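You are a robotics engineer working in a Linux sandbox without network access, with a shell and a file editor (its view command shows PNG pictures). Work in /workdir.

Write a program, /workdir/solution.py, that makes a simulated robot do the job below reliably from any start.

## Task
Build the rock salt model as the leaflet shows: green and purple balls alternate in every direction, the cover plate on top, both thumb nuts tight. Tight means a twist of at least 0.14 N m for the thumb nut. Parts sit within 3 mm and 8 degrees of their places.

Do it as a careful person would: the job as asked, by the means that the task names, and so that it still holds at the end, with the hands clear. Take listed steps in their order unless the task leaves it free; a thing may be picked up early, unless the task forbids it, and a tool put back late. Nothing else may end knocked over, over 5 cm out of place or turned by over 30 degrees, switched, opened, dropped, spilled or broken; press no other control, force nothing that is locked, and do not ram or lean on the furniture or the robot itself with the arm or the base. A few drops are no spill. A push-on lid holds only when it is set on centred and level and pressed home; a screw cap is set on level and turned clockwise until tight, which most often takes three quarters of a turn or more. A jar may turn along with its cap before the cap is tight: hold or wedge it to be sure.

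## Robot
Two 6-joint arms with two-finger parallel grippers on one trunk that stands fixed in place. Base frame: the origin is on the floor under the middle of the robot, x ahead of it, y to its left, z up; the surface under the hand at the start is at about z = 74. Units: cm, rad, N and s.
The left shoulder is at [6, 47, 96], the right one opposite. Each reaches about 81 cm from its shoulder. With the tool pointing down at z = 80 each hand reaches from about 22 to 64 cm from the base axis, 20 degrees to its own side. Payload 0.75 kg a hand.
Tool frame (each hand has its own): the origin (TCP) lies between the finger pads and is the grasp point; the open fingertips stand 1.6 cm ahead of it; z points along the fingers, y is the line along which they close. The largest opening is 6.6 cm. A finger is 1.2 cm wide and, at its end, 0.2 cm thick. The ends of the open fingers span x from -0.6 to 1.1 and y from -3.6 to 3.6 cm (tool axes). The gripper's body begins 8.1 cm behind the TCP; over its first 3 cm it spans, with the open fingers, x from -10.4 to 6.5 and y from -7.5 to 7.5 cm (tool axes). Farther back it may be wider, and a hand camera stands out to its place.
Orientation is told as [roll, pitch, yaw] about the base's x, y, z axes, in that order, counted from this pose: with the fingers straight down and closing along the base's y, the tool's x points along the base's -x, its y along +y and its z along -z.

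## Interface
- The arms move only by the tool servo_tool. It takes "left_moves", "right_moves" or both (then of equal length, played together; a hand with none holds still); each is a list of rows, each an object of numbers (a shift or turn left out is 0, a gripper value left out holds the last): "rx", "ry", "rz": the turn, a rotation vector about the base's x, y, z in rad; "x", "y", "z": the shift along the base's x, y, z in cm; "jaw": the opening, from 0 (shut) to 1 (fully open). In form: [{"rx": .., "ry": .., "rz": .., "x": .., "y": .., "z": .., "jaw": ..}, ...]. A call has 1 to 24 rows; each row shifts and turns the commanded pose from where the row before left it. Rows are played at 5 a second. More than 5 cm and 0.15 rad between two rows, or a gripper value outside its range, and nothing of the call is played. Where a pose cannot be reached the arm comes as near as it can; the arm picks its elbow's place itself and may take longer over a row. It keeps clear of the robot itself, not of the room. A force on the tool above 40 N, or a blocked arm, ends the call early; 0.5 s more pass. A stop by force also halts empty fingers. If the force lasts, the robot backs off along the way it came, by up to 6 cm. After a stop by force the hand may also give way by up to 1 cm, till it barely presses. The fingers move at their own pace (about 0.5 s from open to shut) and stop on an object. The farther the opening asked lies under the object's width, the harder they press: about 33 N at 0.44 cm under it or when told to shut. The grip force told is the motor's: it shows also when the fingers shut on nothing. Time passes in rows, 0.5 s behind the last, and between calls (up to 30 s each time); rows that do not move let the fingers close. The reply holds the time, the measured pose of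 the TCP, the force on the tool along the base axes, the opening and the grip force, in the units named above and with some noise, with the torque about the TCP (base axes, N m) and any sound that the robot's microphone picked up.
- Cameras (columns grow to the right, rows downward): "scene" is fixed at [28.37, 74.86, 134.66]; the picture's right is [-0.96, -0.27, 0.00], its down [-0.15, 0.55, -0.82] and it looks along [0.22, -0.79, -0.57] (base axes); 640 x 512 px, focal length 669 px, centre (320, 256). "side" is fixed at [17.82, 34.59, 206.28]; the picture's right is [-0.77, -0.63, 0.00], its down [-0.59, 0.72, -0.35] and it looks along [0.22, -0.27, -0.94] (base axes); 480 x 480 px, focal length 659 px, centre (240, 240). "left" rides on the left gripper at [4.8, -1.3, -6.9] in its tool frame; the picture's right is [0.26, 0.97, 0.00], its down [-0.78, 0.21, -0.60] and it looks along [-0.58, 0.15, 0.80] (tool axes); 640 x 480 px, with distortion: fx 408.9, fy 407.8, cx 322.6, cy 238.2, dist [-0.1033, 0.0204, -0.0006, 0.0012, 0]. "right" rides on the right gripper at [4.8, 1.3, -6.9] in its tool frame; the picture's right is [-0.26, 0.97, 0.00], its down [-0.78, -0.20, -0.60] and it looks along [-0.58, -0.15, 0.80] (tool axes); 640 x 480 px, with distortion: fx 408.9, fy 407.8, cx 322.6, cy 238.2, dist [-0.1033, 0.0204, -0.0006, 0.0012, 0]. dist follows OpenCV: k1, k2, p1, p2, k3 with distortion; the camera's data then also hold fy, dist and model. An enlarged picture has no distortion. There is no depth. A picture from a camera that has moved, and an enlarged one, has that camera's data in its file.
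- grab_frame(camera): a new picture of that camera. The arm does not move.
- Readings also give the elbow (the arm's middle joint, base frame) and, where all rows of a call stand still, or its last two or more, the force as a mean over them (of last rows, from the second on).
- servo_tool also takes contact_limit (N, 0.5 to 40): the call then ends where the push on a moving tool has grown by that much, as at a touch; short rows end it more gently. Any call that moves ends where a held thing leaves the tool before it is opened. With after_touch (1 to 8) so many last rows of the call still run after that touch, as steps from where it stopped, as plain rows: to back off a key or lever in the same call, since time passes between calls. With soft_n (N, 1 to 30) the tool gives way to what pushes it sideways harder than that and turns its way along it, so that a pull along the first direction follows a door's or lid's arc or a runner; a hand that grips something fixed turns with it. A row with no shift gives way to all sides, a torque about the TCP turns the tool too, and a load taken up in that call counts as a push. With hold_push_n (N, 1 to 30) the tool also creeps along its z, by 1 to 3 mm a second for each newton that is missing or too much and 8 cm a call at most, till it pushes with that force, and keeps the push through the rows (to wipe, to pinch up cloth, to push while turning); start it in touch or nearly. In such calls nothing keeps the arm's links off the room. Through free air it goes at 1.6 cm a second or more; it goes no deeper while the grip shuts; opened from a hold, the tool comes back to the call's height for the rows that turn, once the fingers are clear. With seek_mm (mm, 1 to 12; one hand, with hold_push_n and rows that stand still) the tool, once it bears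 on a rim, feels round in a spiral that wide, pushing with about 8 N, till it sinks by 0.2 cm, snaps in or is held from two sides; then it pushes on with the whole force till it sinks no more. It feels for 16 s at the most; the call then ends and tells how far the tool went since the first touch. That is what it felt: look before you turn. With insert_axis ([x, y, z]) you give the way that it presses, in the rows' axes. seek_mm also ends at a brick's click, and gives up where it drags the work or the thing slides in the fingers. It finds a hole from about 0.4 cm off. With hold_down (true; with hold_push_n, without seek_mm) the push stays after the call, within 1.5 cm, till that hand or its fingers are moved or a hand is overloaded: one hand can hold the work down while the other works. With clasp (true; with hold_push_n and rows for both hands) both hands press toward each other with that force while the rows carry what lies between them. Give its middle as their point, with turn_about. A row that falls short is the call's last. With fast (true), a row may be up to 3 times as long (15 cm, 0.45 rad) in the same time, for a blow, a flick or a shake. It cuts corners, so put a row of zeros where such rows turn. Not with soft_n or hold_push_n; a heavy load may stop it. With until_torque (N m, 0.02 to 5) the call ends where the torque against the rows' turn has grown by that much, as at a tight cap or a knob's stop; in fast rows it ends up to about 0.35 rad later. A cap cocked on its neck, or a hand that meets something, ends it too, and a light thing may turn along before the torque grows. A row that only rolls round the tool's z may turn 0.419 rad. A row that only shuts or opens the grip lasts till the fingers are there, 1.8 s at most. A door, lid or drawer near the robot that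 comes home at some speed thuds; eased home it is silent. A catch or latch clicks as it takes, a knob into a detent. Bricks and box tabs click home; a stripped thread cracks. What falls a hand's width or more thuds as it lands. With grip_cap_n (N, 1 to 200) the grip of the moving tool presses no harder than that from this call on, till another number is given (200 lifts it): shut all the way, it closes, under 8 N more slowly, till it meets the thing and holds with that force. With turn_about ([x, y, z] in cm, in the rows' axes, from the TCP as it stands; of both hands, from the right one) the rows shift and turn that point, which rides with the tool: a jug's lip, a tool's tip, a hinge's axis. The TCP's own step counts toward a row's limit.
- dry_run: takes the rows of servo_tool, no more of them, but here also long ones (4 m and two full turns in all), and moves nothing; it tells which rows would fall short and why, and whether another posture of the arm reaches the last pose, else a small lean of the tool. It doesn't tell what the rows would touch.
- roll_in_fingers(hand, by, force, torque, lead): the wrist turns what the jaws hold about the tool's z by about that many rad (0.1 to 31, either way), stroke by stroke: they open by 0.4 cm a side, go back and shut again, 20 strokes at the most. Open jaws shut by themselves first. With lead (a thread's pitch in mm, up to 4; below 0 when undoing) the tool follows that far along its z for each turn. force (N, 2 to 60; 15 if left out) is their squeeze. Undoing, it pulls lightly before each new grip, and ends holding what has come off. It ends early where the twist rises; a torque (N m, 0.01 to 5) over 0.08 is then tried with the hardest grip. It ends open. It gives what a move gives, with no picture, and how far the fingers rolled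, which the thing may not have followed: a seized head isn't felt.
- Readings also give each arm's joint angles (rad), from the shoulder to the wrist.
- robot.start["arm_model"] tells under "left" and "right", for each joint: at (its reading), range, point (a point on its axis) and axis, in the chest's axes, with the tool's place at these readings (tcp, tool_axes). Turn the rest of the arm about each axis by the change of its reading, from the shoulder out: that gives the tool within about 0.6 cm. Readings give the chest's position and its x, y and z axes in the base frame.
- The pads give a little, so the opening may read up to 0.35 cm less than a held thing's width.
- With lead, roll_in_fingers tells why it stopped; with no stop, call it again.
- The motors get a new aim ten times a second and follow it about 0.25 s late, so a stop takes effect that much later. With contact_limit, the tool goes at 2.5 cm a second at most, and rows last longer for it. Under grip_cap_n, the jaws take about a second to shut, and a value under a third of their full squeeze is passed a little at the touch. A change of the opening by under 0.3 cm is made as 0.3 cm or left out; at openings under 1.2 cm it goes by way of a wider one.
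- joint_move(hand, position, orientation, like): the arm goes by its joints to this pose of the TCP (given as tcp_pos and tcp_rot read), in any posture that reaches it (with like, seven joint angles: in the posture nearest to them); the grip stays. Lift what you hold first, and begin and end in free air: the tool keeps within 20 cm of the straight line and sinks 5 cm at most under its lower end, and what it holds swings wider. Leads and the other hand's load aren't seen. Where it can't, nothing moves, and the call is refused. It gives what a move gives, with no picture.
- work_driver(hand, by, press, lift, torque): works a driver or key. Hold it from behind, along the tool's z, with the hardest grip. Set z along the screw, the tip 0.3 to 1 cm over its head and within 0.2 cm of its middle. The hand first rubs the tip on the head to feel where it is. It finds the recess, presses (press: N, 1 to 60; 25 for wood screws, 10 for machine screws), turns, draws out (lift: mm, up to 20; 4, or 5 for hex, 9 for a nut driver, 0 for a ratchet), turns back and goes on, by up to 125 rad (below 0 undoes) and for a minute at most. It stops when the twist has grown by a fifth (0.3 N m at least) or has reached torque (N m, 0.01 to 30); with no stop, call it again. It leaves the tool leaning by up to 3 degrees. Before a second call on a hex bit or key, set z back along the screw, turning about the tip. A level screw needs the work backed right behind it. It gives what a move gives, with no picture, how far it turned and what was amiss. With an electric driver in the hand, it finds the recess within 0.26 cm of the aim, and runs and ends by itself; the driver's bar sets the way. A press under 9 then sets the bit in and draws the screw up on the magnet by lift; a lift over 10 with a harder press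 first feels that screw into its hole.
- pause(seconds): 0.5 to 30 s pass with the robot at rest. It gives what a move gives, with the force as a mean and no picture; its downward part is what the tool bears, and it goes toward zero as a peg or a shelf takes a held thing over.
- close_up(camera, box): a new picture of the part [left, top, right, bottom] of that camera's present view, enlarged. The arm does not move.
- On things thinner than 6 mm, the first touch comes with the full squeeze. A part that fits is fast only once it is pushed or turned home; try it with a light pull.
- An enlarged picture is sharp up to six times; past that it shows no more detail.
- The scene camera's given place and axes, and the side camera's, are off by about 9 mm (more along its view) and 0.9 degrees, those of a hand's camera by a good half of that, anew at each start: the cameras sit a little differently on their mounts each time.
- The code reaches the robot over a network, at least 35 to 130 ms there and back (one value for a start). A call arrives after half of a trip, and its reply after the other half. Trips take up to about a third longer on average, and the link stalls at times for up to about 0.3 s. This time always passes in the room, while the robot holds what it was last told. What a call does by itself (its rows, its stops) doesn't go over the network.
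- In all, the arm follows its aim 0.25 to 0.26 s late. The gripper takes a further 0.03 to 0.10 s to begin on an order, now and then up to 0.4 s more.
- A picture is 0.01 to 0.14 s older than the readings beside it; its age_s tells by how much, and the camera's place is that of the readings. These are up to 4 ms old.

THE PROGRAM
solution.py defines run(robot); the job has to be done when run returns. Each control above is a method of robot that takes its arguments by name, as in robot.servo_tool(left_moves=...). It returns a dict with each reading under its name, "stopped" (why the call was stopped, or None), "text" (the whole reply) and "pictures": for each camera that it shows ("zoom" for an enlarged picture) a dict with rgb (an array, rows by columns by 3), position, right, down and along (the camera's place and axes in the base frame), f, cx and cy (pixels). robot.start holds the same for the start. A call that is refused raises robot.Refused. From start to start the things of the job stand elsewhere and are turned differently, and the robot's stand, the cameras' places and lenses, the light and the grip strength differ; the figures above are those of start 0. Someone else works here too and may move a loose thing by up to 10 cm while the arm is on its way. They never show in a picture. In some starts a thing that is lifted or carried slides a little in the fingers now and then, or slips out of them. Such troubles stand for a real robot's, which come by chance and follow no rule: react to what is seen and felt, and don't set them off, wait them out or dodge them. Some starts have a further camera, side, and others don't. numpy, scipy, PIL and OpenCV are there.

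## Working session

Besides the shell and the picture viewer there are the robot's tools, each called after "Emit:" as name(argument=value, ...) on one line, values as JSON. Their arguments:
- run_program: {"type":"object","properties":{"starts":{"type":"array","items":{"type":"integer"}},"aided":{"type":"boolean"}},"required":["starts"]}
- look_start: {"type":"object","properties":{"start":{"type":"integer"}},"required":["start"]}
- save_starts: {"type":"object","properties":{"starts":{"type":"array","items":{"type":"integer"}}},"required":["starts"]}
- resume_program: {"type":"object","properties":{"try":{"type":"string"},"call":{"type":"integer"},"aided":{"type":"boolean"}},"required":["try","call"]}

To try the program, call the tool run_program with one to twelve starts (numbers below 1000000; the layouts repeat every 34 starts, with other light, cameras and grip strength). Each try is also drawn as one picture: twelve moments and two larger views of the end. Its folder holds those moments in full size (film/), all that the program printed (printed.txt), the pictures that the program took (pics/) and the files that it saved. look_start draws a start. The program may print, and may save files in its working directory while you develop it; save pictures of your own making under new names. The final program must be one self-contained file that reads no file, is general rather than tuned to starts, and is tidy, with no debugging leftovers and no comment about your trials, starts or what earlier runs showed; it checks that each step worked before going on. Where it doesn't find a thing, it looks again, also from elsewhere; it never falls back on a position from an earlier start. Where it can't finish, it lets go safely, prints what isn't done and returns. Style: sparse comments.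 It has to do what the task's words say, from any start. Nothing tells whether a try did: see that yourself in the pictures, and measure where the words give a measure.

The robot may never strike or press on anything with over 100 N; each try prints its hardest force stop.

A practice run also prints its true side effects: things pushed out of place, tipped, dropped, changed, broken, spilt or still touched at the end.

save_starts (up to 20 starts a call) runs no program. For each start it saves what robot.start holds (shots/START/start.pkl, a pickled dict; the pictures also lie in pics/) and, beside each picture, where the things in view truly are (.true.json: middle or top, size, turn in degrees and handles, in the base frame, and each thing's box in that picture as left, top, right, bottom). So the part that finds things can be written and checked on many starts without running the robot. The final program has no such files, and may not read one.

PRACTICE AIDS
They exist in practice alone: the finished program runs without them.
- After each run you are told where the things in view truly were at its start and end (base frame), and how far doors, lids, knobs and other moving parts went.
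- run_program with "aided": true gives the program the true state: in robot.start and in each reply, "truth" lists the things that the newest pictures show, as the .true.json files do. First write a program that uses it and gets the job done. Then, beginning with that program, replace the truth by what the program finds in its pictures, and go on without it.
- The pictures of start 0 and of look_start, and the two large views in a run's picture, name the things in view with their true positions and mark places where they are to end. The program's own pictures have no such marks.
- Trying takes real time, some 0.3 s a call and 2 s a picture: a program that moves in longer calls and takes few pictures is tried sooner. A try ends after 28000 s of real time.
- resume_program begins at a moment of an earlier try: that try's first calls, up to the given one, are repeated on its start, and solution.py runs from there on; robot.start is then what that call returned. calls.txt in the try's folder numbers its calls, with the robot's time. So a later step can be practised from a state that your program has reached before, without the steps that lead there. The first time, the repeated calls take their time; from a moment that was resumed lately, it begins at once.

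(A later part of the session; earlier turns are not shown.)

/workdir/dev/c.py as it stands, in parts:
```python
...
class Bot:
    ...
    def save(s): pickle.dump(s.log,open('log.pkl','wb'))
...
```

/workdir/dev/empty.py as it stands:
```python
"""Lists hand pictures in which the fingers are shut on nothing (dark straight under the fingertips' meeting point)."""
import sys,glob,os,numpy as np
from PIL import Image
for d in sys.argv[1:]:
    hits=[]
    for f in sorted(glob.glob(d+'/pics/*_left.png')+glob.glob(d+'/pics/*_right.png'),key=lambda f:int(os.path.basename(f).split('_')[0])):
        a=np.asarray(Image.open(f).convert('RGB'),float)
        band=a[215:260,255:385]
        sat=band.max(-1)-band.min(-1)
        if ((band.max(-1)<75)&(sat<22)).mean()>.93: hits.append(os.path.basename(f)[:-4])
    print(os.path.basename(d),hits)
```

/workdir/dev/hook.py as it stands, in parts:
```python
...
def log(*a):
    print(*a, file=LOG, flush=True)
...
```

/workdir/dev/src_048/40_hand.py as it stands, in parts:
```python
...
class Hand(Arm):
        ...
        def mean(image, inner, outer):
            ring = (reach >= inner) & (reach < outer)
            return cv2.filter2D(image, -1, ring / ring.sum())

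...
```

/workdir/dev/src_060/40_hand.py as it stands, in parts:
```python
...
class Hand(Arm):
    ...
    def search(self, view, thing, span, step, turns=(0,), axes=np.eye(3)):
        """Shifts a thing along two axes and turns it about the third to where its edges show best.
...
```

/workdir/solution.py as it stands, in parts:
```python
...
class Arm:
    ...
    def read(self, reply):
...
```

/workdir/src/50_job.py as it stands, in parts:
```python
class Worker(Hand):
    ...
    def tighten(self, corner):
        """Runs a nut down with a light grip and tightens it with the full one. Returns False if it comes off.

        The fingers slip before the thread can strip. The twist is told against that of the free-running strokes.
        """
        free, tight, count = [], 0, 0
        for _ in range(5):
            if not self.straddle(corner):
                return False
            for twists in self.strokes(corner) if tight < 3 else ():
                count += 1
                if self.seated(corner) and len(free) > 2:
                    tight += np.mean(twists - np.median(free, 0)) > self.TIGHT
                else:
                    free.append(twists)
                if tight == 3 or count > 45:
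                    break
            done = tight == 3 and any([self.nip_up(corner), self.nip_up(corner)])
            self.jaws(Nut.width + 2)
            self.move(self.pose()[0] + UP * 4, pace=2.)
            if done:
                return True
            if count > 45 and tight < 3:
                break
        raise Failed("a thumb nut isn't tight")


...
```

```bash
cd /workdir && cat > dev/stall.py <<'E'
import sys,re,glob
for d in sys.argv[1:]:
    cur=[];out=[]
    for l in open(d+'/log.txt'):
        m=re.search(r' ([lr]) L h ([\d.]+) tw \[(.*?)\] T.*? y(-?\d+) t\d+\|T.*? y(-?\d+) ',l)
        if m: cur.append((float(m[2]),[int(v) for v in m[3].split(',')],int(m[4])-int(m[5])))
        m=re.search(r'nip_up \(True, \[(-?\d+)',l)
        if m: cur.append((None,None,int(m[1])))
        if re.search(r'tighten \(True',l):
            st=[c for c in cur if c[0]]
            import numpy as np
            free=np.median([c[1] for c in st[:15]],0)
            adv=[(a[2]-b[2]+20)%180-20 for a,b in zip(cur,cur[1:])]
            n=len(st)
            out.append('n%d adv %s nip %s tw %s h %.2f'%(n,adv[n-6:n-1],adv[n-1:],[int(np.mean(c[1]-free)) for c in st[-6:]],st[-1][0])); cur=[]
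    print(d[-3:],' | '.join(out))
E
python dev/stall.py runs/059_* runs/062_*
```

```text
438 n28 adv [91, 89, 48, 2, 2] nip [22, 18] tw [1, 0, 1, 14, 17, 13] h 1.40 | n27 adv [91, 90, 53, 1, 2] nip [22, 22] tw [0, -1, -1, 12, 18, 20] h 1.39
439 n35 adv [2, 1, 1, 1, 1] nip [24, 10] tw [10, 9, 2, 5, 4, 7] h 1.42 | n27 adv [88, 90, 32, 4, 1] nip [23, 18] tw [0, -1, 0, 7, 9, 12] h 1.43
440 n27 adv [90, 89, 18, 2, 2] nip [19, 21] tw [0, -1, 5, 16, 18, 14] h 1.41 | n27 adv [91, 91, 58, 5, 1] nip [13, 16] tw [-2, 0, -2, 10, 21, 15] h 1.43
441 n27 adv [90, 91, 85, 5, 1] nip [18, 1] tw [-1, -2, 1, 7, 9, 8] h 1.40 | n27 adv [90, 90, 25, 5, 1] nip [11, 10] tw [-1, 0, -1, 17, 10, 11] h 1.41
442 n29 adv [83, 9, 1, 1, 1] nip [12, 9] tw [-1, 7, 5, 7, 4, 8] h 1.41 | n28 adv [89, 24, 1, 1, 1] nip [23, 0] tw [-1, 0, 11, 8, 4, 11] h 1.39
443 n28 adv [91, 89, 29, 3, 1] nip [23, 18] tw [0, -1, 0, 7, 10, 12] h 1.40 | n28 adv [90, 31, 3, 1, 1] nip [23, 17] tw [0, 0, 12, 6, 4, 7] h 1.41
444 n34 adv [1, 1, 1, 2, 0] nip [24, 17] tw [4, 5, 5, 5, 4, 8] h 1.39 | n27 adv [90, 90, 20, 2, 1] nip [24] tw [0, -1, 1, 13, 7, 10] h 1.41
445 n28 adv [90, 89, 65, 2, 3] nip [21, 14] tw [-1, -1, 0, 9, 18, 16] h 1.40 | n28 adv [90, 87, 53, 4, 2] nip [17, 19] tw [-2, 0, 1, 10, 15, 19] h 1.39
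446 n27 adv [92, 88, 34, 1, 1] nip [19, 15] tw [0, 0, 2, 8, 10, 9] h 1.40 | n32 adv [1, 1, 1, 1, 0] nip [15, 20] tw [5, 2, 4, 5, 5, 7] h 1.38
447 n30 adv [90, 88, 50, 10, 1] nip [13, 11] tw [2, 0, 0, 9, 14, 13] h 1.41 | n28 adv [89, 49, 6, 2, 1] nip [21, 15] tw [0, -2, 5, 12, 14, 15] h 1.39
448 n28 adv [90, 88, 23, 2, 1] nip [20, 21] tw [-3, 0, 0, 10, 15, 13] h 1.40 | n27 adv [89, 90, 24, 4, 2] nip [21, 19] tw [0, 2, 0, 11, 13, 11] h 1.45
449 n28 adv [90, 78, 7, 2, 2] nip [18, 17] tw [-2, -3, 6, 22, 20, 22] h 1.40 | n27 adv [90, 90, 36, 2, 2] nip [21, 21] tw [0, 0, -2, 15, 15, 19] h 1.41
622 n27 adv [91, 91, 82, 5, 2] nip [18, 0] tw [-1, -1, 0, 9, 21, 21] h 1.38 | n27 adv [91, 90, 57, 2, 2] nip [24, 18] tw [2, 1, 1, 13, 28, 24] h 1.40
626 n27 adv [91, 91, 89, 13, 2] nip [17, 20] tw [1, 1, -1, 6, 21, 24] h 1.40 | n27 adv [91, 89, 21, 1, 1] nip [24, 0] tw [0, -1, 4, 17, 15, 13] h 1.41
627 n27 adv [90, 90, 68, 5, 1] nip [22, 21] tw [0, -2, 0, 8, 9, 6] h 1.39 | n27 adv [89, 89, 58, 5, 2] nip [19, 19] tw [0, -1, -2, 8, 12, 10] h 1.43
628 n29 adv [91, 74, 9, 2, 1] nip [24, 19] tw [2, -1, 4, 15, 12, 18] h 1.38 | n27 adv [90, 89, 27, 2, 2] nip [24, 18] tw [0, 1, 3, 18, 14, 12] h 1.38
629 n27 adv [91, 89, 52, 3, 7] nip [9, 14] tw [0, -1, 0, 7, 13, 21] h 1.40 | n27 adv [89, 90, 34, 2, 2] nip [7, 19] tw [-1, -4, -2, 8, 14, 13] h 1.40
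630 n27 adv [90, 88, 24, 3, 1] nip [24, 13] tw [-1, 0, 1, 17, 16, 14] h 1.38 | n29 adv [29, 1, 2, 0, 1] nip [21, 10] tw [1, 11, 8, 5, 2, 6] h 1.43
631 n27 adv [91, 89, 40, 1, 2] nip [24, 20] tw [-2, 1, 0, 13, 14, 12] h 1.40 | n27 adv [90, 89, 27, 1, 2] nip [12, 13] tw [0, -2, 3, 8, 10, 11] h 1.41
632 n27 adv [90, 91, 45, 2, 2] nip [14, 19] tw [2, 0, 2, 19, 18, 17] h 1.41 | n27 adv [90, 88, 24, 1, 1] nip [18, 22] tw [0, -1, 1, 14, 13, 10] h 1.39
633 n29 adv [90, 87, 18, 2, 1] nip [22, 10] tw [0, 0, 3, 21, 18, 14] h 1.40 | n27 adv [89, 90, 28, 2, 1] nip [23, 16] tw [-3, 1, 1, 8, 10, 10] h 1.36
634 n27 adv [91, 88, 17, 2, 1] nip [24, 14] tw [0, 0, 6, 20, 14, 14] h 1.41 | n27 adv [90, 90, 36, 3, 2] nip [24, 3] tw [-2, 1, 3, 20, 17, 17] h 1.41
635 n30 adv [1, 1, 1, 1, 1] nip [24, 19] tw [6, 4, 4, 6, 3, 6] h 1.40 | n27 adv [90, 89, 44, 1, 2] nip [21, 22] tw [0, -1, 0, 11, 13, 10] h 1.41
656 n27 adv [91, 91, 61, 2, 2] nip [22, 16] tw [0, 0, 1, 14, 23, 19] h 1.40 | n27 adv [91, 90, 72, 2, 2] nip [23, 14] tw [-2, 0, 0, 11, 15, 22] h 1.40
```

```bash
cd /workdir && python - <<'E'
p='src/50_job.py'; s=open(p).read()
old='''                    tight += np.mean(twists - np.median(free, 0)) > self.TIGHT
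'''
new='''                    # After ten strokes from there the thread has no way left, so a smaller rise tells as much.
                    tight += np.mean(twists - np.median(free, 0)) > self.TIGHT / (1 + (count - len(free) > 10))
'''
assert old in s
s=s.replace(old,new)
open(p,'w').write(s)
E
./build.sh && python -m py_compile solution.py && awk 'length>120' solution.py | wc -l && grep -n "crowding\|truth\|open(\|pickle" solution.py; diff dev/solution_060.py solution.py
```

```text
built 1641 lines
0
488a489,493
>     def spheres(self):
>         parts = self.balls() + [(self.tip(corner), 1.2) for corner in self.CORNERS]
>         parts += Plate(UP * self.PLATE_TOP).spheres() * self.progress.covered
>         return [(self.world(centre), radius) for centre, radius in parts]
> 
971,972c976,977
<                      *itertools.product((-4, 0, 6.5), (-4, 0, 4), (-8.1, -11, -15, -20))])
<     CRUISE, PLATFORM = 18.5, 18.5
---
>                      *itertools.product((-4, 0, 3.5, 6.5), (-4, -2, 0, 2, 4), (-8.1, -11, -14, -17, -20))])
>     CRUISE, PLATFORM = 18.5, 17.
1131,1132c1136,1137
<     def crowding(self, p, R):
<         """How far the gripper's body comes into the room kept round the model and before the robot's platform."""
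---
>     def clearance(self, p, R):
>         """How near the gripper's body comes to the model or the robot's platform on its way down to a pose."""
1134,1135c1139,1141
<         to_model = norm((body - self.stand.p)[body[:, 2] < self.table + 16, :2]).min(initial=7)
<         return 7 - to_model + self.PLATFORM - body[body[:, 2] < self.table + 10, 0].min(initial=self.PLATFORM)
---
>         centres, radii = map(np.array, zip(*self.stand.spheres()))
>         to_model = norm(np.maximum(body[:, None] - centres, [-np.inf, -np.inf, 0])) - radii
>         return np.min(body[body[:, 2] < self.table + 10, 0] - self.PLATFORM, initial=to_model.min())
1141c1147
<                 + 3 * self.crowding(p, R))
---
>                 + 1.5 * max(0, 3 - self.clearance(p, R)) ** 2)
1188c1194,1195
<         lookout = goal(4.5) - 3 * R[:, 2] * [1, 1, 0] - R @ tip
---
>         lookouts = [goal(4.5) - 3 * R[:, 2] * [1, 1, 0] + side * R[:, 1] - R @ tip for side in (0, -1, 1)]
>         lookout = max(lookouts, key=lambda p: min(self.clearance(p, R), 2))
1190c1197
<         if max(self.crowding(p, R) for p in (lookout, goal(0) - R @ tip)) > 1.5:
---
>         if min(self.clearance(p, R) for p in (lookout, goal(0) - R @ tip)) < 0:
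1563c1570,1571
<                     tight += np.mean(twists - np.median(free, 0)) > self.TIGHT
---
>                     # After ten strokes from there the thread has no way left, so a smaller rise tells as much.
>                     tight += np.mean(twists - np.median(free, 0)) > self.TIGHT / (1 + (count - len(free) > 10))
```

Emit:
run_program(starts=[690,694,695,696,697,698,699,700,701,702,703,704])

```text
start 690: the program ran to its end; ended at 1878 s after 1100 calls; force stops 0; side effects: none; picture: runs/063_start690/film.png
truly, at the start (base frame, cm): sodium ball middle [48.5, -21.4, 76.3], turned -92.0 degrees; sodium ball middle [42.1, -27.2, 76.3], turned -92.0 degrees; chloride ball middle [48.3, -27.4, 77.2], turned -92.0 degrees; chloride ball middle [48.7, -15.4, 77.2], turned -92.0 degrees; sodium ball middle [42.5, -15.2, 76.3], turned -92.0 degrees; sodium ball middle [50.6, 13.3, 76.3], turned -78.0 degrees; chloride ball middle [42.3, -21.2, 77.2], turned -92.0 degrees; chloride ball middle [49.4, 19.2, 77.2], turned -78.0 degrees; sodium ball middle [44.5, 12.1, 76.3], turned -78.0 degrees; sodium ball middle [43.3, 18.0, 76.3], turned -78.0 degrees; chloride ball middle [48.1, 25.1, 77.2], turned -78.0 degrees; chloride ball middle [42.1, 23.8, 77.2], turned -78.0 degrees; cover plate middle [64.1, -10.5, 76.0], turned -90.0 degrees; thumb nut middle [64.1, -4.1, 75.5], turned 90.0 degrees; thumb nut middle [64.0, -16.9, 75.5], turned 90.0 degrees; peg board middle [45.4, -21.3, 75.1], turned -92.0 degrees
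truly, at the end (base frame, cm): sodium ball middle [53.5, -0.3, 83.9], turned -36.0 degrees; sodium ball middle [53.6, -0.3, 77.8], turned -45.0 degrees; chloride ball middle [53.6, -0.3, 80.8], turned -36.0 degrees; chloride ball middle [50.2, -0.4, 83.9], turned -44.0 degrees; sodium ball middle [50.2, -0.5, 80.9], turned -43.0 degrees; sodium ball middle [50.1, 2.9, 83.9], turned -105.0 degrees; chloride ball middle [50.3, -0.4, 77.8], turned -42.0 degrees; chloride ball middle [53.4, 3.0, 83.9], turned -122.0 degrees; sodium ball middle [53.4, 3.1, 80.9], turned -122.0 degrees; sodium ball middle [50.0, 2.9, 77.8], turned -122.0 degrees; chloride ball middle [50.1, 2.9, 80.8], turned -123.0 degrees; chloride ball middle [53.4, 3.1, 77.8], turned -122.0 degrees; cover plate middle [51.8, 1.3, 86.3], turned 2.0 degrees; thumb nut middle [53.4, 3.1, 87.4], turned 14.0 degrees; thumb nut middle [50.2, -0.5, 87.4], turned 44.0 degrees; peg board middle [45.1, -21.7, 75.1], turned -92.0 degrees
The rock salt model is built.

start 694: the program ran to its end; ended at 1854 s after 1086 calls; force stops 0; side effects: none; picture: runs/063_start694/film.png
truly, at the start (base frame, cm): sodium ball middle [50.4, -20.9, 76.3], turned -89.0 degrees; sodium ball middle [44.3, -27.0, 76.3], turned -89.0 degrees; chloride ball middle [50.5, -26.9, 77.2], turned -89.0 degrees; chloride ball middle [50.3, -14.9, 77.2], turned -89.0 degrees; sodium ball middle [44.1, -15.0, 76.3], turned -89.0 degrees; sodium ball middle [49.7, 18.6, 76.3], turned -112.0 degrees; chloride ball middle [44.2, -21.0, 77.2], turned -89.0 degrees; chloride ball middle [52.0, 24.2, 77.2], turned -112.0 degrees; sodium ball middle [44.0, 21.0, 76.3], turned -112.0 degrees; sodium ball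 middle [46.3, 26.5, 76.3], turned -112.0 degrees; chloride ball middle [54.2, 29.8, 77.2], turned -112.0 degrees; chloride ball middle [48.5, 32.1, 77.2], turned -112.0 degrees; cover plate middle [63.8, -21.7, 76.0], turned -75.0 degrees; thumb nut middle [62.2, -15.5, 75.5], turned 105.0 degrees; thumb nut middle [65.5, -27.9, 75.5], turned 105.0 degrees; peg board middle [47.3, -20.9, 75.1], turned -89.0 degrees
truly, at the end (base frame, cm): sodium ball middle [53.7, -0.4, 83.9], turned -30.0 degrees; sodium ball middle [53.7, -0.4, 77.8], turned -34.0 degrees; chloride ball middle [53.7, -0.4, 80.8], turned -32.0 degrees; chloride ball middle [50.3, -0.5, 83.9], turned -41.0 degrees; sodium ball middle [50.4, -0.5, 80.9], turned -38.0 degrees; sodium ball middle [50.2, 2.9, 83.9], turned -155.0 degrees; chloride ball middle [50.4, -0.5, 77.8], turned -41.0 degrees; chloride ball middle [53.6, 3.0, 83.9], turned -153.0 degrees; sodium ball middle [53.6, 3.0, 80.9], turned -154.0 degrees; sodium ball middle [50.3, 2.8, 77.8], turned -154.0 degrees; chloride ball middle [50.2, 2.9, 80.8], turned -155.0 degrees; chloride ball middle [53.6, 2.9, 77.8], turned -161.0 degrees; cover plate middle [51.9, 1.3, 86.3], turned 2.0 degrees; thumb nut middle [53.6, 3.0, 87.4], turned 100.0 degrees; thumb nut middle [50.4, -0.5, 87.4], turned 100.0 degrees; peg board middle [47.1, -21.7, 75.1], turned -88.0 degrees
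The rock salt model is built.

start 695: the program ran to its end; ended at 1712 s after 992 calls; force stops 0; side effects: none; picture: runs/063_start695/film.png
truly, at the start (base frame, cm): sodium ball middle [53.1, -24.1, 76.3], turned -128.0 degrees; sodium ball middle [44.5, -25.1, 76.3], turned -128.0 degrees; chloride ball middle [49.5, -28.9, 77.2], turned -128.0 degrees; chloride ball middle [56.8, -19.4, 77.2], turned -128.0 degrees; sodium ball middle [51.8, -15.6, 76.3], turned -128.0 degrees; sodium ball middle [43.3, 15.3, 76.3], turned -96.0 degrees; chloride ball middle [48.2, -20.3, 77.2], turned -128.0 degrees; chloride ball middle [44.0, 21.3, 77.2], turned -96.0 degrees; sodium ball middle [37.2, 15.9, 76.3], turned -96.0 degrees; sodium ball middle [37.8, 21.9, 76.3], turned -96.0 degrees; chloride ball middle [44.6, 27.2, 77.2], turned -96.0 degrees; chloride ball middle [38.4, 27.9, 77.2], turned -96.0 degrees; cover plate middle [66.3, -16.0, 76.0], turned -93.0 degrees; thumb nut middle [66.6, -9.6, 75.5], turned 87.0 degrees; thumb nut middle [66.0, -22.4, 75.5], turned 87.0 degrees; peg board middle [40.9, 21.6, 75.1], turned -96.0 degrees
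truly, at the end (base frame, cm): sodium ball middle [50.2, -0.5, 80.9], turned -74.0 degrees; sodium ball middle [53.6, -0.3, 77.8], turned -79.0 degrees; chloride ball middle [50.3, -0.4, 77.8], turned -67.0 degrees; chloride ball middle [50.2, -0.4, 83.9], turned -76.0 degrees; sodium ball middle [53.5, -0.3, 83.9], turned -80.0 degrees; sodium ball middle [50.0, 2.9, 83.9], turned -139.0 degrees; chloride ball middle [53.6, -0.3, 80.8], turned -79.0 degrees; chloride ball middle [53.3, 3.1, 83.9], turned -134.0 degrees; sodium ball middle [53.4, 3.0, 80.9], turned -120.0 degrees; sodium ball middle [50.1, 2.9, 77.8], turned -135.0 degrees; chloride ball middle [50.0, 2.9, 80.8], turned -136.0 degrees; chloride ball middle [53.4, 3.1, 77.8], turned -133.0 degrees; cover plate middle [51.8, 1.3, 86.3], turned 3.0 degrees; thumb nut middle [53.4, 3.1, 87.4], turned 36.0 degrees; thumb nut middle [50.2, -0.4, 87.4], turned 59.0 degrees; peg board middle [50.5, -22.4, 75.1], turned -127.0 degrees
The rock salt model is built.

start 696: the program ran to its end; ended at 1773 s after 1062 calls; force stops 0; side effects: none; picture: runs/063_start696/film.png
truly, at the start (base frame, cm): sodium ball middle [49.1, -17.0, 76.3], turned -66.0 degrees; sodium ball middle [45.9, -25.0, 76.3], turned -66.0 degrees; chloride ball middle [51.6, -22.5, 77.2], turned -66.0 degrees; chloride ball middle [46.6, -11.6, 77.2], turned -66.0 degrees; sodium ball middle [41.0, -14.1, 76.3], turned -66.0 degrees; sodium ball middle [52.4, 15.0, 76.3], turned -95.0 degrees; chloride ball middle [43.4, -19.6, 77.2], turned -66.0 degrees; chloride ball middle [52.9, 20.9, 77.2], turned -95.0 degrees; sodium ball middle [46.2, 15.5, 76.3], turned -95.0 degrees; sodium ball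 middle [46.7, 21.5, 76.3], turned -95.0 degrees; chloride ball middle [53.4, 26.9, 77.2], turned -95.0 degrees; chloride ball middle [47.2, 27.4, 77.2], turned -95.0 degrees; cover plate middle [60.8, -15.2, 76.0], turned -88.0 degrees; thumb nut middle [60.5, -8.8, 75.5], turned 92.0 degrees; thumb nut middle [61.1, -21.6, 75.5], turned 92.0 degrees; peg board middle [46.3, -18.3, 75.1], turned -66.0 degrees
truly, at the end (base frame, cm): sodium ball middle [53.8, 0.2, 83.9], turned -20.0 degrees; sodium ball middle [53.8, 0.2, 77.8], turned -28.0 degrees; chloride ball middle [53.7, 0.2, 80.8], turned -14.0 degrees; chloride ball middle [50.5, -0.2, 83.9], turned -10.0 degrees; sodium ball middle [50.4, -0.2, 80.9], turned -12.0 degrees; sodium ball middle [50.1, 3.1, 83.9], turned -135.0 degrees; chloride ball middle [50.4, -0.2, 77.8], turned -13.0 degrees; chloride ball middle [53.4, 3.4, 83.9], turned -135.0 degrees; sodium ball middle [53.4, 3.4, 80.9], turned -136.0 degrees; sodium ball middle [50.1, 3.1, 77.8], turned -137.0 degrees; chloride ball middle [50.2, 3.1, 80.8], turned -135.0 degrees; chloride ball middle [53.4, 3.5, 77.8], turned -141.0 degrees; cover plate middle [51.9, 1.6, 86.3], turned 6.0 degrees; thumb nut middle [53.4, 3.5, 87.4], turned -39.0 degrees; thumb nut middle [50.5, -0.2, 87.4], turned 76.0 degrees; peg board middle [46.0, -18.7, 75.1], turned -65.0 degrees
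The rock salt model is built.

start 697: the program ran to its end; ended at 1731 s after 1026 calls; force stops 0; side effects: none; picture: runs/063_start697/film.png
truly, at the start (base frame, cm): sodium ball middle [48.7, -21.2, 76.3], turned -71.0 degrees; sodium ball middle [44.8, -28.9, 76.3], turned -71.0 degrees; chloride ball middle [50.7, -26.8, 77.2], turned -71.0 degrees; chloride ball middle [46.8, -15.5, 77.2], turned -71.0 degrees; sodium ball middle [40.9, -17.5, 76.3], turned -71.0 degrees; sodium ball middle [47.8, 20.2, 76.3], turned -59.0 degrees; chloride ball middle [42.9, -23.2, 77.2], turned -71.0 degrees; chloride ball middle [44.7, 25.4, 77.2], turned -59.0 degrees; sodium ball middle [42.5, 17.0, 76.3], turned -59.0 degrees; sodium ball middle [39.4, 22.2, 76.3], turned -59.0 degrees; chloride ball middle [41.6, 30.5, 77.2], turned -59.0 degrees; chloride ball middle [36.3, 27.3, 77.2], turned -59.0 degrees; cover plate middle [62.4, -16.6, 76.0], turned -85.0 degrees; thumb nut middle [61.8, -10.3, 75.5], turned 95.0 degrees; thumb nut middle [62.9, -23.0, 75.5], turned 95.0 degrees; peg board middle [45.8, -22.2, 75.1], turned -71.0 degrees
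truly, at the end (base frame, cm): sodium ball middle [53.3, -0.5, 83.9], turned -28.0 degrees; sodium ball middle [53.3, -0.5, 77.8], turned -24.0 degrees; chloride ball middle [53.3, -0.5, 80.8], turned -19.0 degrees; chloride ball middle [50.0, -0.6, 83.9], turned -23.0 degrees; sodium ball middle [50.0, -0.5, 80.9], turned -46.0 degrees; sodium ball middle [49.9, 2.8, 83.9], turned -108.0 degrees; chloride ball middle [50.0, -0.6, 77.8], turned -22.0 degrees; chloride ball middle [53.2, 2.9, 83.9], turned -101.0 degrees; sodium ball middle [53.3, 2.9, 80.9], turned -97.0 degrees; sodium ball middle [49.9, 2.8, 77.8], turned -108.0 degrees; chloride ball middle [49.9, 2.8, 80.8], turned -109.0 degrees; chloride ball middle [53.3, 2.8, 77.8], turned -100.0 degrees; cover plate middle [51.6, 1.2, 86.3], turned 1.0 degrees; thumb nut middle [53.3, 2.9, 87.4], turned 10.0 degrees; thumb nut middle [50.0, -0.6, 87.4], turned 92.0 degrees; peg board middle [45.6, -22.9, 75.1], turned -70.0 degrees
The rock salt model is built.

start 698: the program ran to its end; ended at 1906 s after 1146 calls; force stops 0; side effects: none; picture: runs/063_start698/film.png
truly, at the start (base frame, cm): sodium ball middle [54.0, -23.4, 76.3], turned -111.0 degrees; sodium ball middle [46.0, -26.8, 76.3], turned -111.0 degrees; chloride ball middle [51.8, -29.0, 77.2], turned -111.0 degrees; chloride ball middle [56.1, -17.9, 77.2], turned -111.0 degrees; sodium ball middle [50.4, -15.6, 76.3], turned -111.0 degrees; sodium ball middle [60.9, 17.7, 76.3], turned -72.0 degrees; chloride ball middle [48.2, -21.2, 77.2], turned -111.0 degrees; chloride ball middle [59.0, 23.4, 77.2], turned -72.0 degrees; sodium ball middle [55.0, 15.8, 76.3], turned -72.0 degrees; sodium ball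 middle [53.1, 21.5, 76.3], turned -72.0 degrees; chloride ball middle [57.2, 29.1, 77.2], turned -72.0 degrees; chloride ball middle [51.3, 27.2, 77.2], turned -72.0 degrees; cover plate middle [66.7, -19.1, 76.0], turned -93.0 degrees; thumb nut middle [67.1, -12.7, 75.5], turned 87.0 degrees; thumb nut middle [66.3, -25.5, 75.5], turned 87.0 degrees; wash bottle middle [47.5, -40.0, 78.2], turned -99.0 degrees
truly, at the end (base frame, cm): sodium ball middle [49.8, -0.7, 80.9], turned -64.0 degrees; sodium ball middle [53.2, -0.7, 77.8], turned -70.0 degrees; chloride ball middle [49.9, -0.7, 77.8], turned -65.0 degrees; chloride ball middle [49.9, -0.6, 83.9], turned -62.0 degrees; sodium ball middle [53.2, -0.6, 83.9], turned -67.0 degrees; sodium ball middle [49.9, 2.6, 83.9], turned -112.0 degrees; chloride ball middle [53.2, -0.6, 80.8], turned -68.0 degrees; chloride ball middle [53.2, 2.7, 83.9], turned -114.0 degrees; sodium ball middle [53.3, 2.6, 80.9], turned -113.0 degrees; sodium ball middle [49.9, 2.7, 77.8], turned -114.0 degrees; chloride ball middle [49.9, 2.6, 80.8], turned -114.0 degrees; chloride ball middle [53.2, 2.7, 77.8], turned -113.0 degrees; cover plate middle [51.5, 1.0, 86.3], turned -1.0 degrees; thumb nut middle [53.2, 2.7, 87.4], turned -28.0 degrees; thumb nut middle [49.9, -0.7, 87.4], turned 7.0 degrees; peg board middle [50.9, -22.2, 75.1], turned -111.0 degrees
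The rock salt model is built.

start 699: the program ran to its end; ended at 1820 s after 1047 calls; force stops 0; side effects: none; picture: runs/063_start699/film.png
truly, at the start (base frame, cm): sodium ball middle [55.0, -23.4, 76.3], turned -88.0 degrees; sodium ball middle [49.0, -29.6, 76.3], turned -88.0 degrees; chloride ball middle [55.2, -29.4, 77.2], turned -88.0 degrees; chloride ball middle [54.7, -17.4, 77.2], turned -88.0 degrees; sodium ball middle [48.5, -17.6, 76.3], turned -88.0 degrees; sodium ball middle [61.3, 19.4, 76.3], turned -71.0 degrees; chloride ball middle [48.8, -23.6, 77.2], turned -88.0 degrees; chloride ball middle [59.3, 25.1, 77.2], turned -71.0 degrees; sodium ball middle [55.4, 17.4, 76.3], turned -71.0 degrees; sodium ball middle [53.5, 23.1, 76.3], turned -71.0 degrees; chloride ball middle [57.4, 30.8, 77.2], turned -71.0 degrees; chloride ball middle [51.5, 28.8, 77.2], turned -71.0 degrees; cover plate middle [65.5, -15.1, 76.0], turned -95.0 degrees; thumb nut middle [66.1, -8.7, 75.5], turned 85.0 degrees; thumb nut middle [64.8, -21.4, 75.5], turned 85.0 degrees; lattice stand middle [51.5, 1.0, 80.9], turned -90.0 degrees
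truly, at the end (base frame, cm): sodium ball middle [53.6, -0.3, 83.9], turned -34.0 degrees; sodium ball middle [53.6, -0.3, 77.8], turned -43.0 degrees; chloride ball middle [53.6, -0.3, 80.8], turned -43.0 degrees; chloride ball middle [50.2, -0.2, 83.9], turned -41.0 degrees; sodium ball middle [50.2, -0.2, 80.9], turned -41.0 degrees; sodium ball middle [50.2, 3.1, 83.9], turned -115.0 degrees; chloride ball middle [50.3, -0.3, 77.8], turned -41.0 degrees; chloride ball middle [53.7, 3.1, 83.9], turned -115.0 degrees; sodium ball middle [53.6, 3.0, 80.9], turned -114.0 degrees; sodium ball middle [50.2, 3.0, 77.8], turned -106.0 degrees; chloride ball middle [50.3, 3.1, 80.8], turned -115.0 degrees; chloride ball middle [53.6, 3.0, 77.8], turned -123.0 degrees; cover plate middle [51.9, 1.4, 86.3], turned -1.0 degrees; thumb nut middle [53.6, 3.1, 87.4], turned 53.0 degrees; thumb nut middle [50.3, -0.3, 87.4], turned 68.0 degrees; peg board middle [55.9, 24.3, 75.1], turned -71.0 degrees
The rock salt model is built.

start 700: the program ran to its end; ended at 1715 s after 1020 calls; force stops 0; side effects: none; picture: runs/063_start700/film.png
truly, at the start (base frame, cm): sodium ball middle [48.6, -22.7, 76.3], turned -82.0 degrees; sodium ball middle [43.3, -29.6, 76.3], turned -82.0 degrees; chloride ball middle [49.4, -28.7, 77.2], turned -82.0 degrees; chloride ball middle [47.7, -16.8, 77.2], turned -82.0 degrees; sodium ball middle [41.6, -17.7, 76.3], turned -82.0 degrees; sodium ball middle [46.7, 14.0, 76.3], turned -86.0 degrees; chloride ball middle [42.4, -23.6, 77.2], turned -82.0 degrees; chloride ball middle [46.3, 20.0, 77.2], turned -86.0 degrees; sodium ball middle [40.5, 13.6, 76.3], turned -86.0 degrees; sodium ball middle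 [40.1, 19.6, 76.3], turned -86.0 degrees; chloride ball middle [46.0, 26.0, 77.2], turned -86.0 degrees; chloride ball middle [39.8, 25.6, 77.2], turned -86.0 degrees; cover plate middle [58.2, -17.2, 76.0], turned -91.0 degrees; thumb nut middle [58.3, -10.8, 75.5], turned 89.0 degrees; thumb nut middle [58.1, -23.6, 75.5], turned 89.0 degrees; peg board middle [45.5, -23.2, 75.1], turned -82.0 degrees
truly, at the end (base frame, cm): sodium ball middle [53.6, -0.2, 83.9], turned -33.0 degrees; sodium ball middle [53.5, -0.2, 77.8], turned -28.0 degrees; chloride ball middle [53.6, -0.2, 80.8], turned -26.0 degrees; chloride ball middle [50.2, -0.4, 83.9], turned -34.0 degrees; sodium ball middle [50.2, -0.3, 80.9], turned -33.0 degrees; sodium ball middle [50.0, 2.9, 83.9], turned -130.0 degrees; chloride ball middle [50.3, -0.4, 77.8], turned -32.0 degrees; chloride ball middle [53.4, 3.1, 83.9], turned -128.0 degrees; sodium ball middle [53.4, 3.1, 80.9], turned -127.0 degrees; sodium ball middle [50.1, 2.9, 77.8], turned -129.0 degrees; chloride ball middle [50.1, 2.9, 80.8], turned -130.0 degrees; chloride ball middle [53.4, 3.1, 77.8], turned -127.0 degrees; cover plate middle [51.8, 1.4, 86.3], turned 3.0 degrees; thumb nut middle [53.4, 3.1, 87.4], turned 10.0 degrees; thumb nut middle [50.2, -0.4, 87.4], turned 40.0 degrees; peg board middle [45.3, -23.9, 75.1], turned -80.0 degrees
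The rock salt model is built.

start 701: the program ran to its end; ended at 1840 s after 1037 calls; force stops 0; side effects: none; picture: runs/063_start701/film.png
truly, at the start (base frame, cm): sodium ball middle [51.3, -22.8, 76.3], turned -71.0 degrees; sodium ball middle [47.3, -30.5, 76.3], turned -71.0 degrees; chloride ball middle [53.2, -28.5, 77.2], turned -71.0 degrees; chloride ball middle [49.3, -17.1, 77.2], turned -71.0 degrees; sodium ball middle [43.4, -19.2, 76.3], turned -71.0 degrees; sodium ball middle [43.3, 16.1, 76.3], turned -102.0 degrees; chloride ball middle [45.4, -24.8, 77.2], turned -71.0 degrees; chloride ball middle [44.5, 22.0, 77.2], turned -102.0 degrees; sodium ball middle [37.2, 17.4, 76.3], turned -102.0 degrees; sodium ball middle [38.4, 23.3, 76.3], turned -102.0 degrees; chloride ball middle [45.7, 27.9, 77.2], turned -102.0 degrees; chloride ball middle [39.6, 29.1, 77.2], turned -102.0 degrees; cover plate middle [64.2, -15.2, 76.0], turned -99.0 degrees; thumb nut middle [65.1, -8.8, 75.5], turned 81.0 degrees; thumb nut middle [63.2, -21.5, 75.5], turned 81.0 degrees; wash bottle middle [47.5, -40.0, 78.2], turned -99.0 degrees
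truly, at the end (base frame, cm): sodium ball middle [53.4, -0.4, 83.9], turned -21.0 degrees; sodium ball middle [53.4, -0.4, 77.8], turned -21.0 degrees; chloride ball middle [53.4, -0.3, 80.8], turned -16.0 degrees; chloride ball middle [50.0, -0.4, 83.9], turned -25.0 degrees; sodium ball middle [50.0, -0.4, 80.9], turned -24.0 degrees; sodium ball middle [49.9, 2.9, 83.9], turned -146.0 degrees; chloride ball middle [50.0, -0.5, 77.8], turned -24.0 degrees; chloride ball middle [53.2, 3.0, 83.9], turned -143.0 degrees; sodium ball middle [53.2, 3.0, 80.9], turned -137.0 degrees; sodium ball middle [49.9, 2.9, 77.8], turned -148.0 degrees; chloride ball middle [49.9, 2.9, 80.8], turned -146.0 degrees; chloride ball middle [53.3, 3.0, 77.8], turned -142.0 degrees; cover plate middle [51.6, 1.3, 86.3], turned 2.0 degrees; thumb nut middle [53.2, 3.0, 87.4], turned 18.0 degrees; thumb nut middle [50.0, -0.5, 87.4], turned 0.0 degrees; peg board middle [48.1, -24.1, 75.1], turned -71.0 degrees
The rock salt model is built.

start 702: the program ran to its end; ended at 1846 s after 1077 calls; force stops 0; side effects: none; picture: runs/063_start702/film.png
truly, at the start (base frame, cm): sodium ball middle [48.6, -19.0, 76.3], turned -67.0 degrees; sodium ball middle [45.3, -27.0, 76.3], turned -67.0 degrees; chloride ball middle [51.0, -24.6, 77.2], turned -67.0 degrees; chloride ball middle [46.3, -13.5, 77.2], turned -67.0 degrees; sodium ball middle [40.6, -15.9, 76.3], turned -67.0 degrees; sodium ball middle [46.4, 16.9, 76.3], turned -115.0 degrees; chloride ball middle [42.9, -21.5, 77.2], turned -67.0 degrees; chloride ball middle [49.0, 22.3, 77.2], turned -115.0 degrees; sodium ball middle [40.8, 19.5, 76.3], turned -115.0 degrees; sodium ball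 middle [43.4, 25.0, 76.3], turned -115.0 degrees; chloride ball middle [51.6, 27.7, 77.2], turned -115.0 degrees; chloride ball middle [45.9, 30.4, 77.2], turned -115.0 degrees; cover plate middle [65.0, -23.0, 76.0], turned -85.0 degrees; thumb nut middle [64.4, -16.6, 75.5], turned 95.0 degrees; thumb nut middle [65.6, -29.3, 75.5], turned 95.0 degrees; peg board middle [45.8, -20.3, 75.1], turned -67.0 degrees
truly, at the end (base frame, cm): sodium ball middle [53.4, -0.5, 83.9], turned -23.0 degrees; sodium ball middle [53.4, -0.5, 77.8], turned -26.0 degrees; chloride ball middle [53.4, -0.5, 80.8], turned -22.0 degrees; chloride ball middle [50.0, -0.5, 83.9], turned -19.0 degrees; sodium ball middle [50.0, -0.6, 80.9], turned -14.0 degrees; sodium ball middle [50.0, 2.8, 83.9], turned -157.0 degrees; chloride ball middle [50.0, -0.5, 77.8], turned -19.0 degrees; chloride ball middle [53.3, 2.9, 83.9], turned -159.0 degrees; sodium ball middle [53.3, 2.9, 80.9], turned -158.0 degrees; sodium ball middle [50.0, 2.8, 77.8], turned -158.0 degrees; chloride ball middle [50.0, 2.8, 80.8], turned -159.0 degrees; chloride ball middle [53.3, 2.8, 77.8], turned -167.0 degrees; cover plate middle [51.6, 1.2, 86.3], turned 1.0 degrees; thumb nut middle [50.0, -0.6, 87.4], turned 67.0 degrees; thumb nut middle [53.3, 2.8, 87.4], turned 76.0 degrees; peg board middle [45.7, -20.5, 75.1], turned -66.0 degrees
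The rock salt model is built.

start 703: the program ran to its end; ended at 1888 s after 1120 calls; force stops 0; side effects: none; picture: runs/063_start703/film.png
truly, at the start (base frame, cm): sodium ball middle [56.5, -16.9, 76.3], turned -81.0 degrees; sodium ball middle [51.3, -23.8, 76.3], turned -81.0 degrees; chloride ball middle [57.4, -22.8, 77.2], turned -81.0 degrees; chloride ball middle [55.6, -11.0, 77.2], turned -81.0 degrees; sodium ball middle [49.5, -11.9, 76.3], turned -81.0 degrees; sodium ball middle [49.4, 12.5, 76.3], turned -85.0 degrees; chloride ball middle [50.4, -17.8, 77.2], turned -81.0 degrees; chloride ball middle [48.9, 18.5, 77.2], turned -85.0 degrees; sodium ball middle [43.2, 12.0, 76.3], turned -85.0 degrees; sodium ball middle [42.7, 17.9, 76.3], turned -85.0 degrees; chloride ball middle [48.4, 24.4, 77.2], turned -85.0 degrees; chloride ball middle [42.2, 23.9, 77.2], turned -85.0 degrees; cover plate middle [68.2, -23.1, 76.0], turned -100.0 degrees; thumb nut middle [69.3, -16.8, 75.5], turned 80.0 degrees; thumb nut middle [67.1, -29.4, 75.5], turned 80.0 degrees; peg board middle [45.8, 18.2, 75.1], turned -85.0 degrees
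truly, at the end (base frame, cm): sodium ball middle [54.0, 0.6, 83.9], turned -29.0 degrees; sodium ball middle [54.1, 0.6, 77.8], turned -32.0 degrees; chloride ball middle [54.0, 0.6, 80.8], turned -30.0 degrees; chloride ball middle [50.7, 0.3, 83.9], turned -48.0 degrees; sodium ball middle [50.6, 0.2, 80.9], turned -29.0 degrees; sodium ball middle [50.3, 3.6, 83.9], turned -115.0 degrees; chloride ball middle [50.7, 0.2, 77.8], turned -29.0 degrees; chloride ball middle [53.7, 4.0, 83.9], turned -121.0 degrees; sodium ball middle [53.7, 3.9, 80.9], turned -121.0 degrees; sodium ball middle [50.3, 3.6, 77.8], turned -122.0 degrees; chloride ball middle [50.3, 3.6, 80.8], turned -123.0 degrees; chloride ball middle [53.7, 4.0, 77.8], turned -121.0 degrees; cover plate middle [52.2, 2.1, 86.3], turned 6.0 degrees; thumb nut middle [53.7, 3.9, 87.4], turned 36.0 degrees; thumb nut middle [69.8, -26.4, 75.5], turned 92.0 degrees; peg board middle [45.4, 18.7, 75.1], turned -85.0 degrees
Not done: 1 thumb nuts not tight. Reason: no thumb nut can be found within reach and set on its rod.

start 704: the program ran to its end; ended at 1904 s after 1114 calls; force stops 0; side effects: none; picture: runs/063_start704/film.png
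truly, at the start (base frame, cm): sodium ball middle [47.8, -21.8, 76.3], turned -115.0 degrees; sodium ball middle [39.7, -24.7, 76.3], turned -115.0 degrees; chloride ball middle [45.3, -27.3, 77.2], turned -115.0 degrees; chloride ball middle [50.4, -16.4, 77.2], turned -115.0 degrees; sodium ball middle [44.7, -13.8, 76.3], turned -115.0 degrees; sodium ball middle [64.0, 17.1, 76.3], turned -63.0 degrees; chloride ball middle [42.2, -19.2, 77.2], turned -115.0 degrees; chloride ball middle [61.3, 22.4, 77.2], turned -63.0 degrees; sodium ball middle [58.5, 14.2, 76.3], turned -63.0 degrees; sodium ball middle [55.7, 19.6, 76.3], turned -63.0 degrees; chloride ball middle [58.5, 27.7, 77.2], turned -63.0 degrees; chloride ball middle [53.0, 24.9, 77.2], turned -63.0 degrees; cover plate middle [59.7, -20.4, 76.0], turned -90.0 degrees; thumb nut middle [59.7, -14.0, 75.5], turned 90.0 degrees; thumb nut middle [59.8, -26.8, 75.5], turned 90.0 degrees; peg board middle [45.0, -20.5, 75.1], turned -115.0 degrees
truly, at the end (base frame, cm): sodium ball middle [54.1, 0.9, 77.8], turned -56.0 degrees; sodium ball middle [54.1, 0.9, 83.9], turned -57.0 degrees; chloride ball middle [50.8, 0.2, 77.8], turned -60.0 degrees; chloride ball middle [50.8, 0.2, 83.9], turned -59.0 degrees; sodium ball middle [50.8, 0.2, 80.9], turned -58.0 degrees; sodium ball middle [50.2, 3.5, 83.9], turned -99.0 degrees; chloride ball middle [54.1, 0.8, 80.8], turned -59.0 degrees; chloride ball middle [53.6, 4.1, 83.9], turned -97.0 degrees; sodium ball middle [53.5, 4.1, 80.9], turned -97.0 degrees; sodium ball middle [50.2, 3.5, 77.8], turned -98.0 degrees; chloride ball middle [50.2, 3.5, 80.8], turned -100.0 degrees; chloride ball middle [53.6, 4.1, 77.8], turned -95.0 degrees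; cover plate middle [52.1, 2.2, 86.3], turned 9.0 degrees; thumb nut middle [53.5, 4.1, 87.4], turned 24.0 degrees; thumb nut middle [50.8, 0.2, 87.4], turned 81.0 degrees; peg board middle [57.7, 21.6, 75.1], turned -63.0 degrees
The rock salt model is built.
```

```bash
cd /workdir && cp -r src dev/src_063 && cp solution.py dev/solution_063.py; python dev/empty.py runs/063_* | grep -v "\[\]"; python - <<'E'
from PIL import Image, ImageDraw
import glob,os
fs=sorted(glob.glob('runs/063_start703/pics/*.png'),key=lambda f:int(os.path.basename(f).split('_')[0]))
print(len(fs)); print(' '.join(os.path.basename(f)[:-4].replace('_right','r').replace('_left','l').replace('_zoom','z') for f in fs[-175:]))
E
```

```text
303
472l 474l 477l 487l 496l 506l 515l 525l 534l 543l 553l 562l 572l 581l 590l 600l 609l 618l 628l 637l 646l 656l 665l 674l 684l 693l 702l 709l 717l 726l 735l 743l 746l 754l 756l 767r 769r 770z 772r 774r 776r 777z 780r 785r 790r 795r 798r 800r 801z 803r 808r 814r 820r 823r 826r 827z 829r 833r 838r 844r 847r 849r 850z 852r 856r 861r 869r 872r 874r 875z 877r 882r 887r 893r 896r 898r 899z 901r 909r 915r 921r 924r 926r 927z 929r 934r 940r 947r 950r 952r 953z 955r 960r 964r 966r 967z 969r 973r 978l 980l 982l 984l 986l 988l 990l 992l 994l 996l 998l 1000l 1002l 1005l 1007l 1010l 1012l 1014l 1016l 1018l 1020l 1022l 1024l 1026l 1028l 1031r 1033r 1034z 1036r 1041r 1045r 1047r 1048z 1051r 1056r 1060r 1062r 1063z 1065r 1070r 1074r 1076r 1077z 1079r 1083r 1087r 1089r 1090z 1093r 1098r 1102r 1104r 1105z 1107r 1111r 1115r 1117r 1118z 1120r 1124r 1129r 1136r 1140r 1142r 1143z 1146r 1151r 1155r 1157r 1158z 1160r 1165r 1169r 1171r 1172z 1174r 1179r
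```

```bash
cd /workdir && python - <<'E'
from PIL import Image, ImageDraw
import glob,os
n=lambda f:int(os.path.basename(f).split('_')[0])
fs=[f for f in sorted(glob.glob('runs/063_start703/pics/*.png'),key=n) if n(f) in (767,769,770,772,774,776,777,780,785,790,795,803,808,814,820,1165)]
W,H=400,300
im=Image.new('RGB',(4*W,((len(fs)+3)//4)*H))
for i,f in enumerate(fs):
    t=Image.open(f).convert('RGB').resize((W,H)); ImageDraw.Draw(t).text((4,4),os.path.basename(f),fill=(255,255,0))
    im.paste(t,((i%4)*W,(i//4)*H))
im.save('/tmp/chk/703.png')
E
```

```text
(no output)
```

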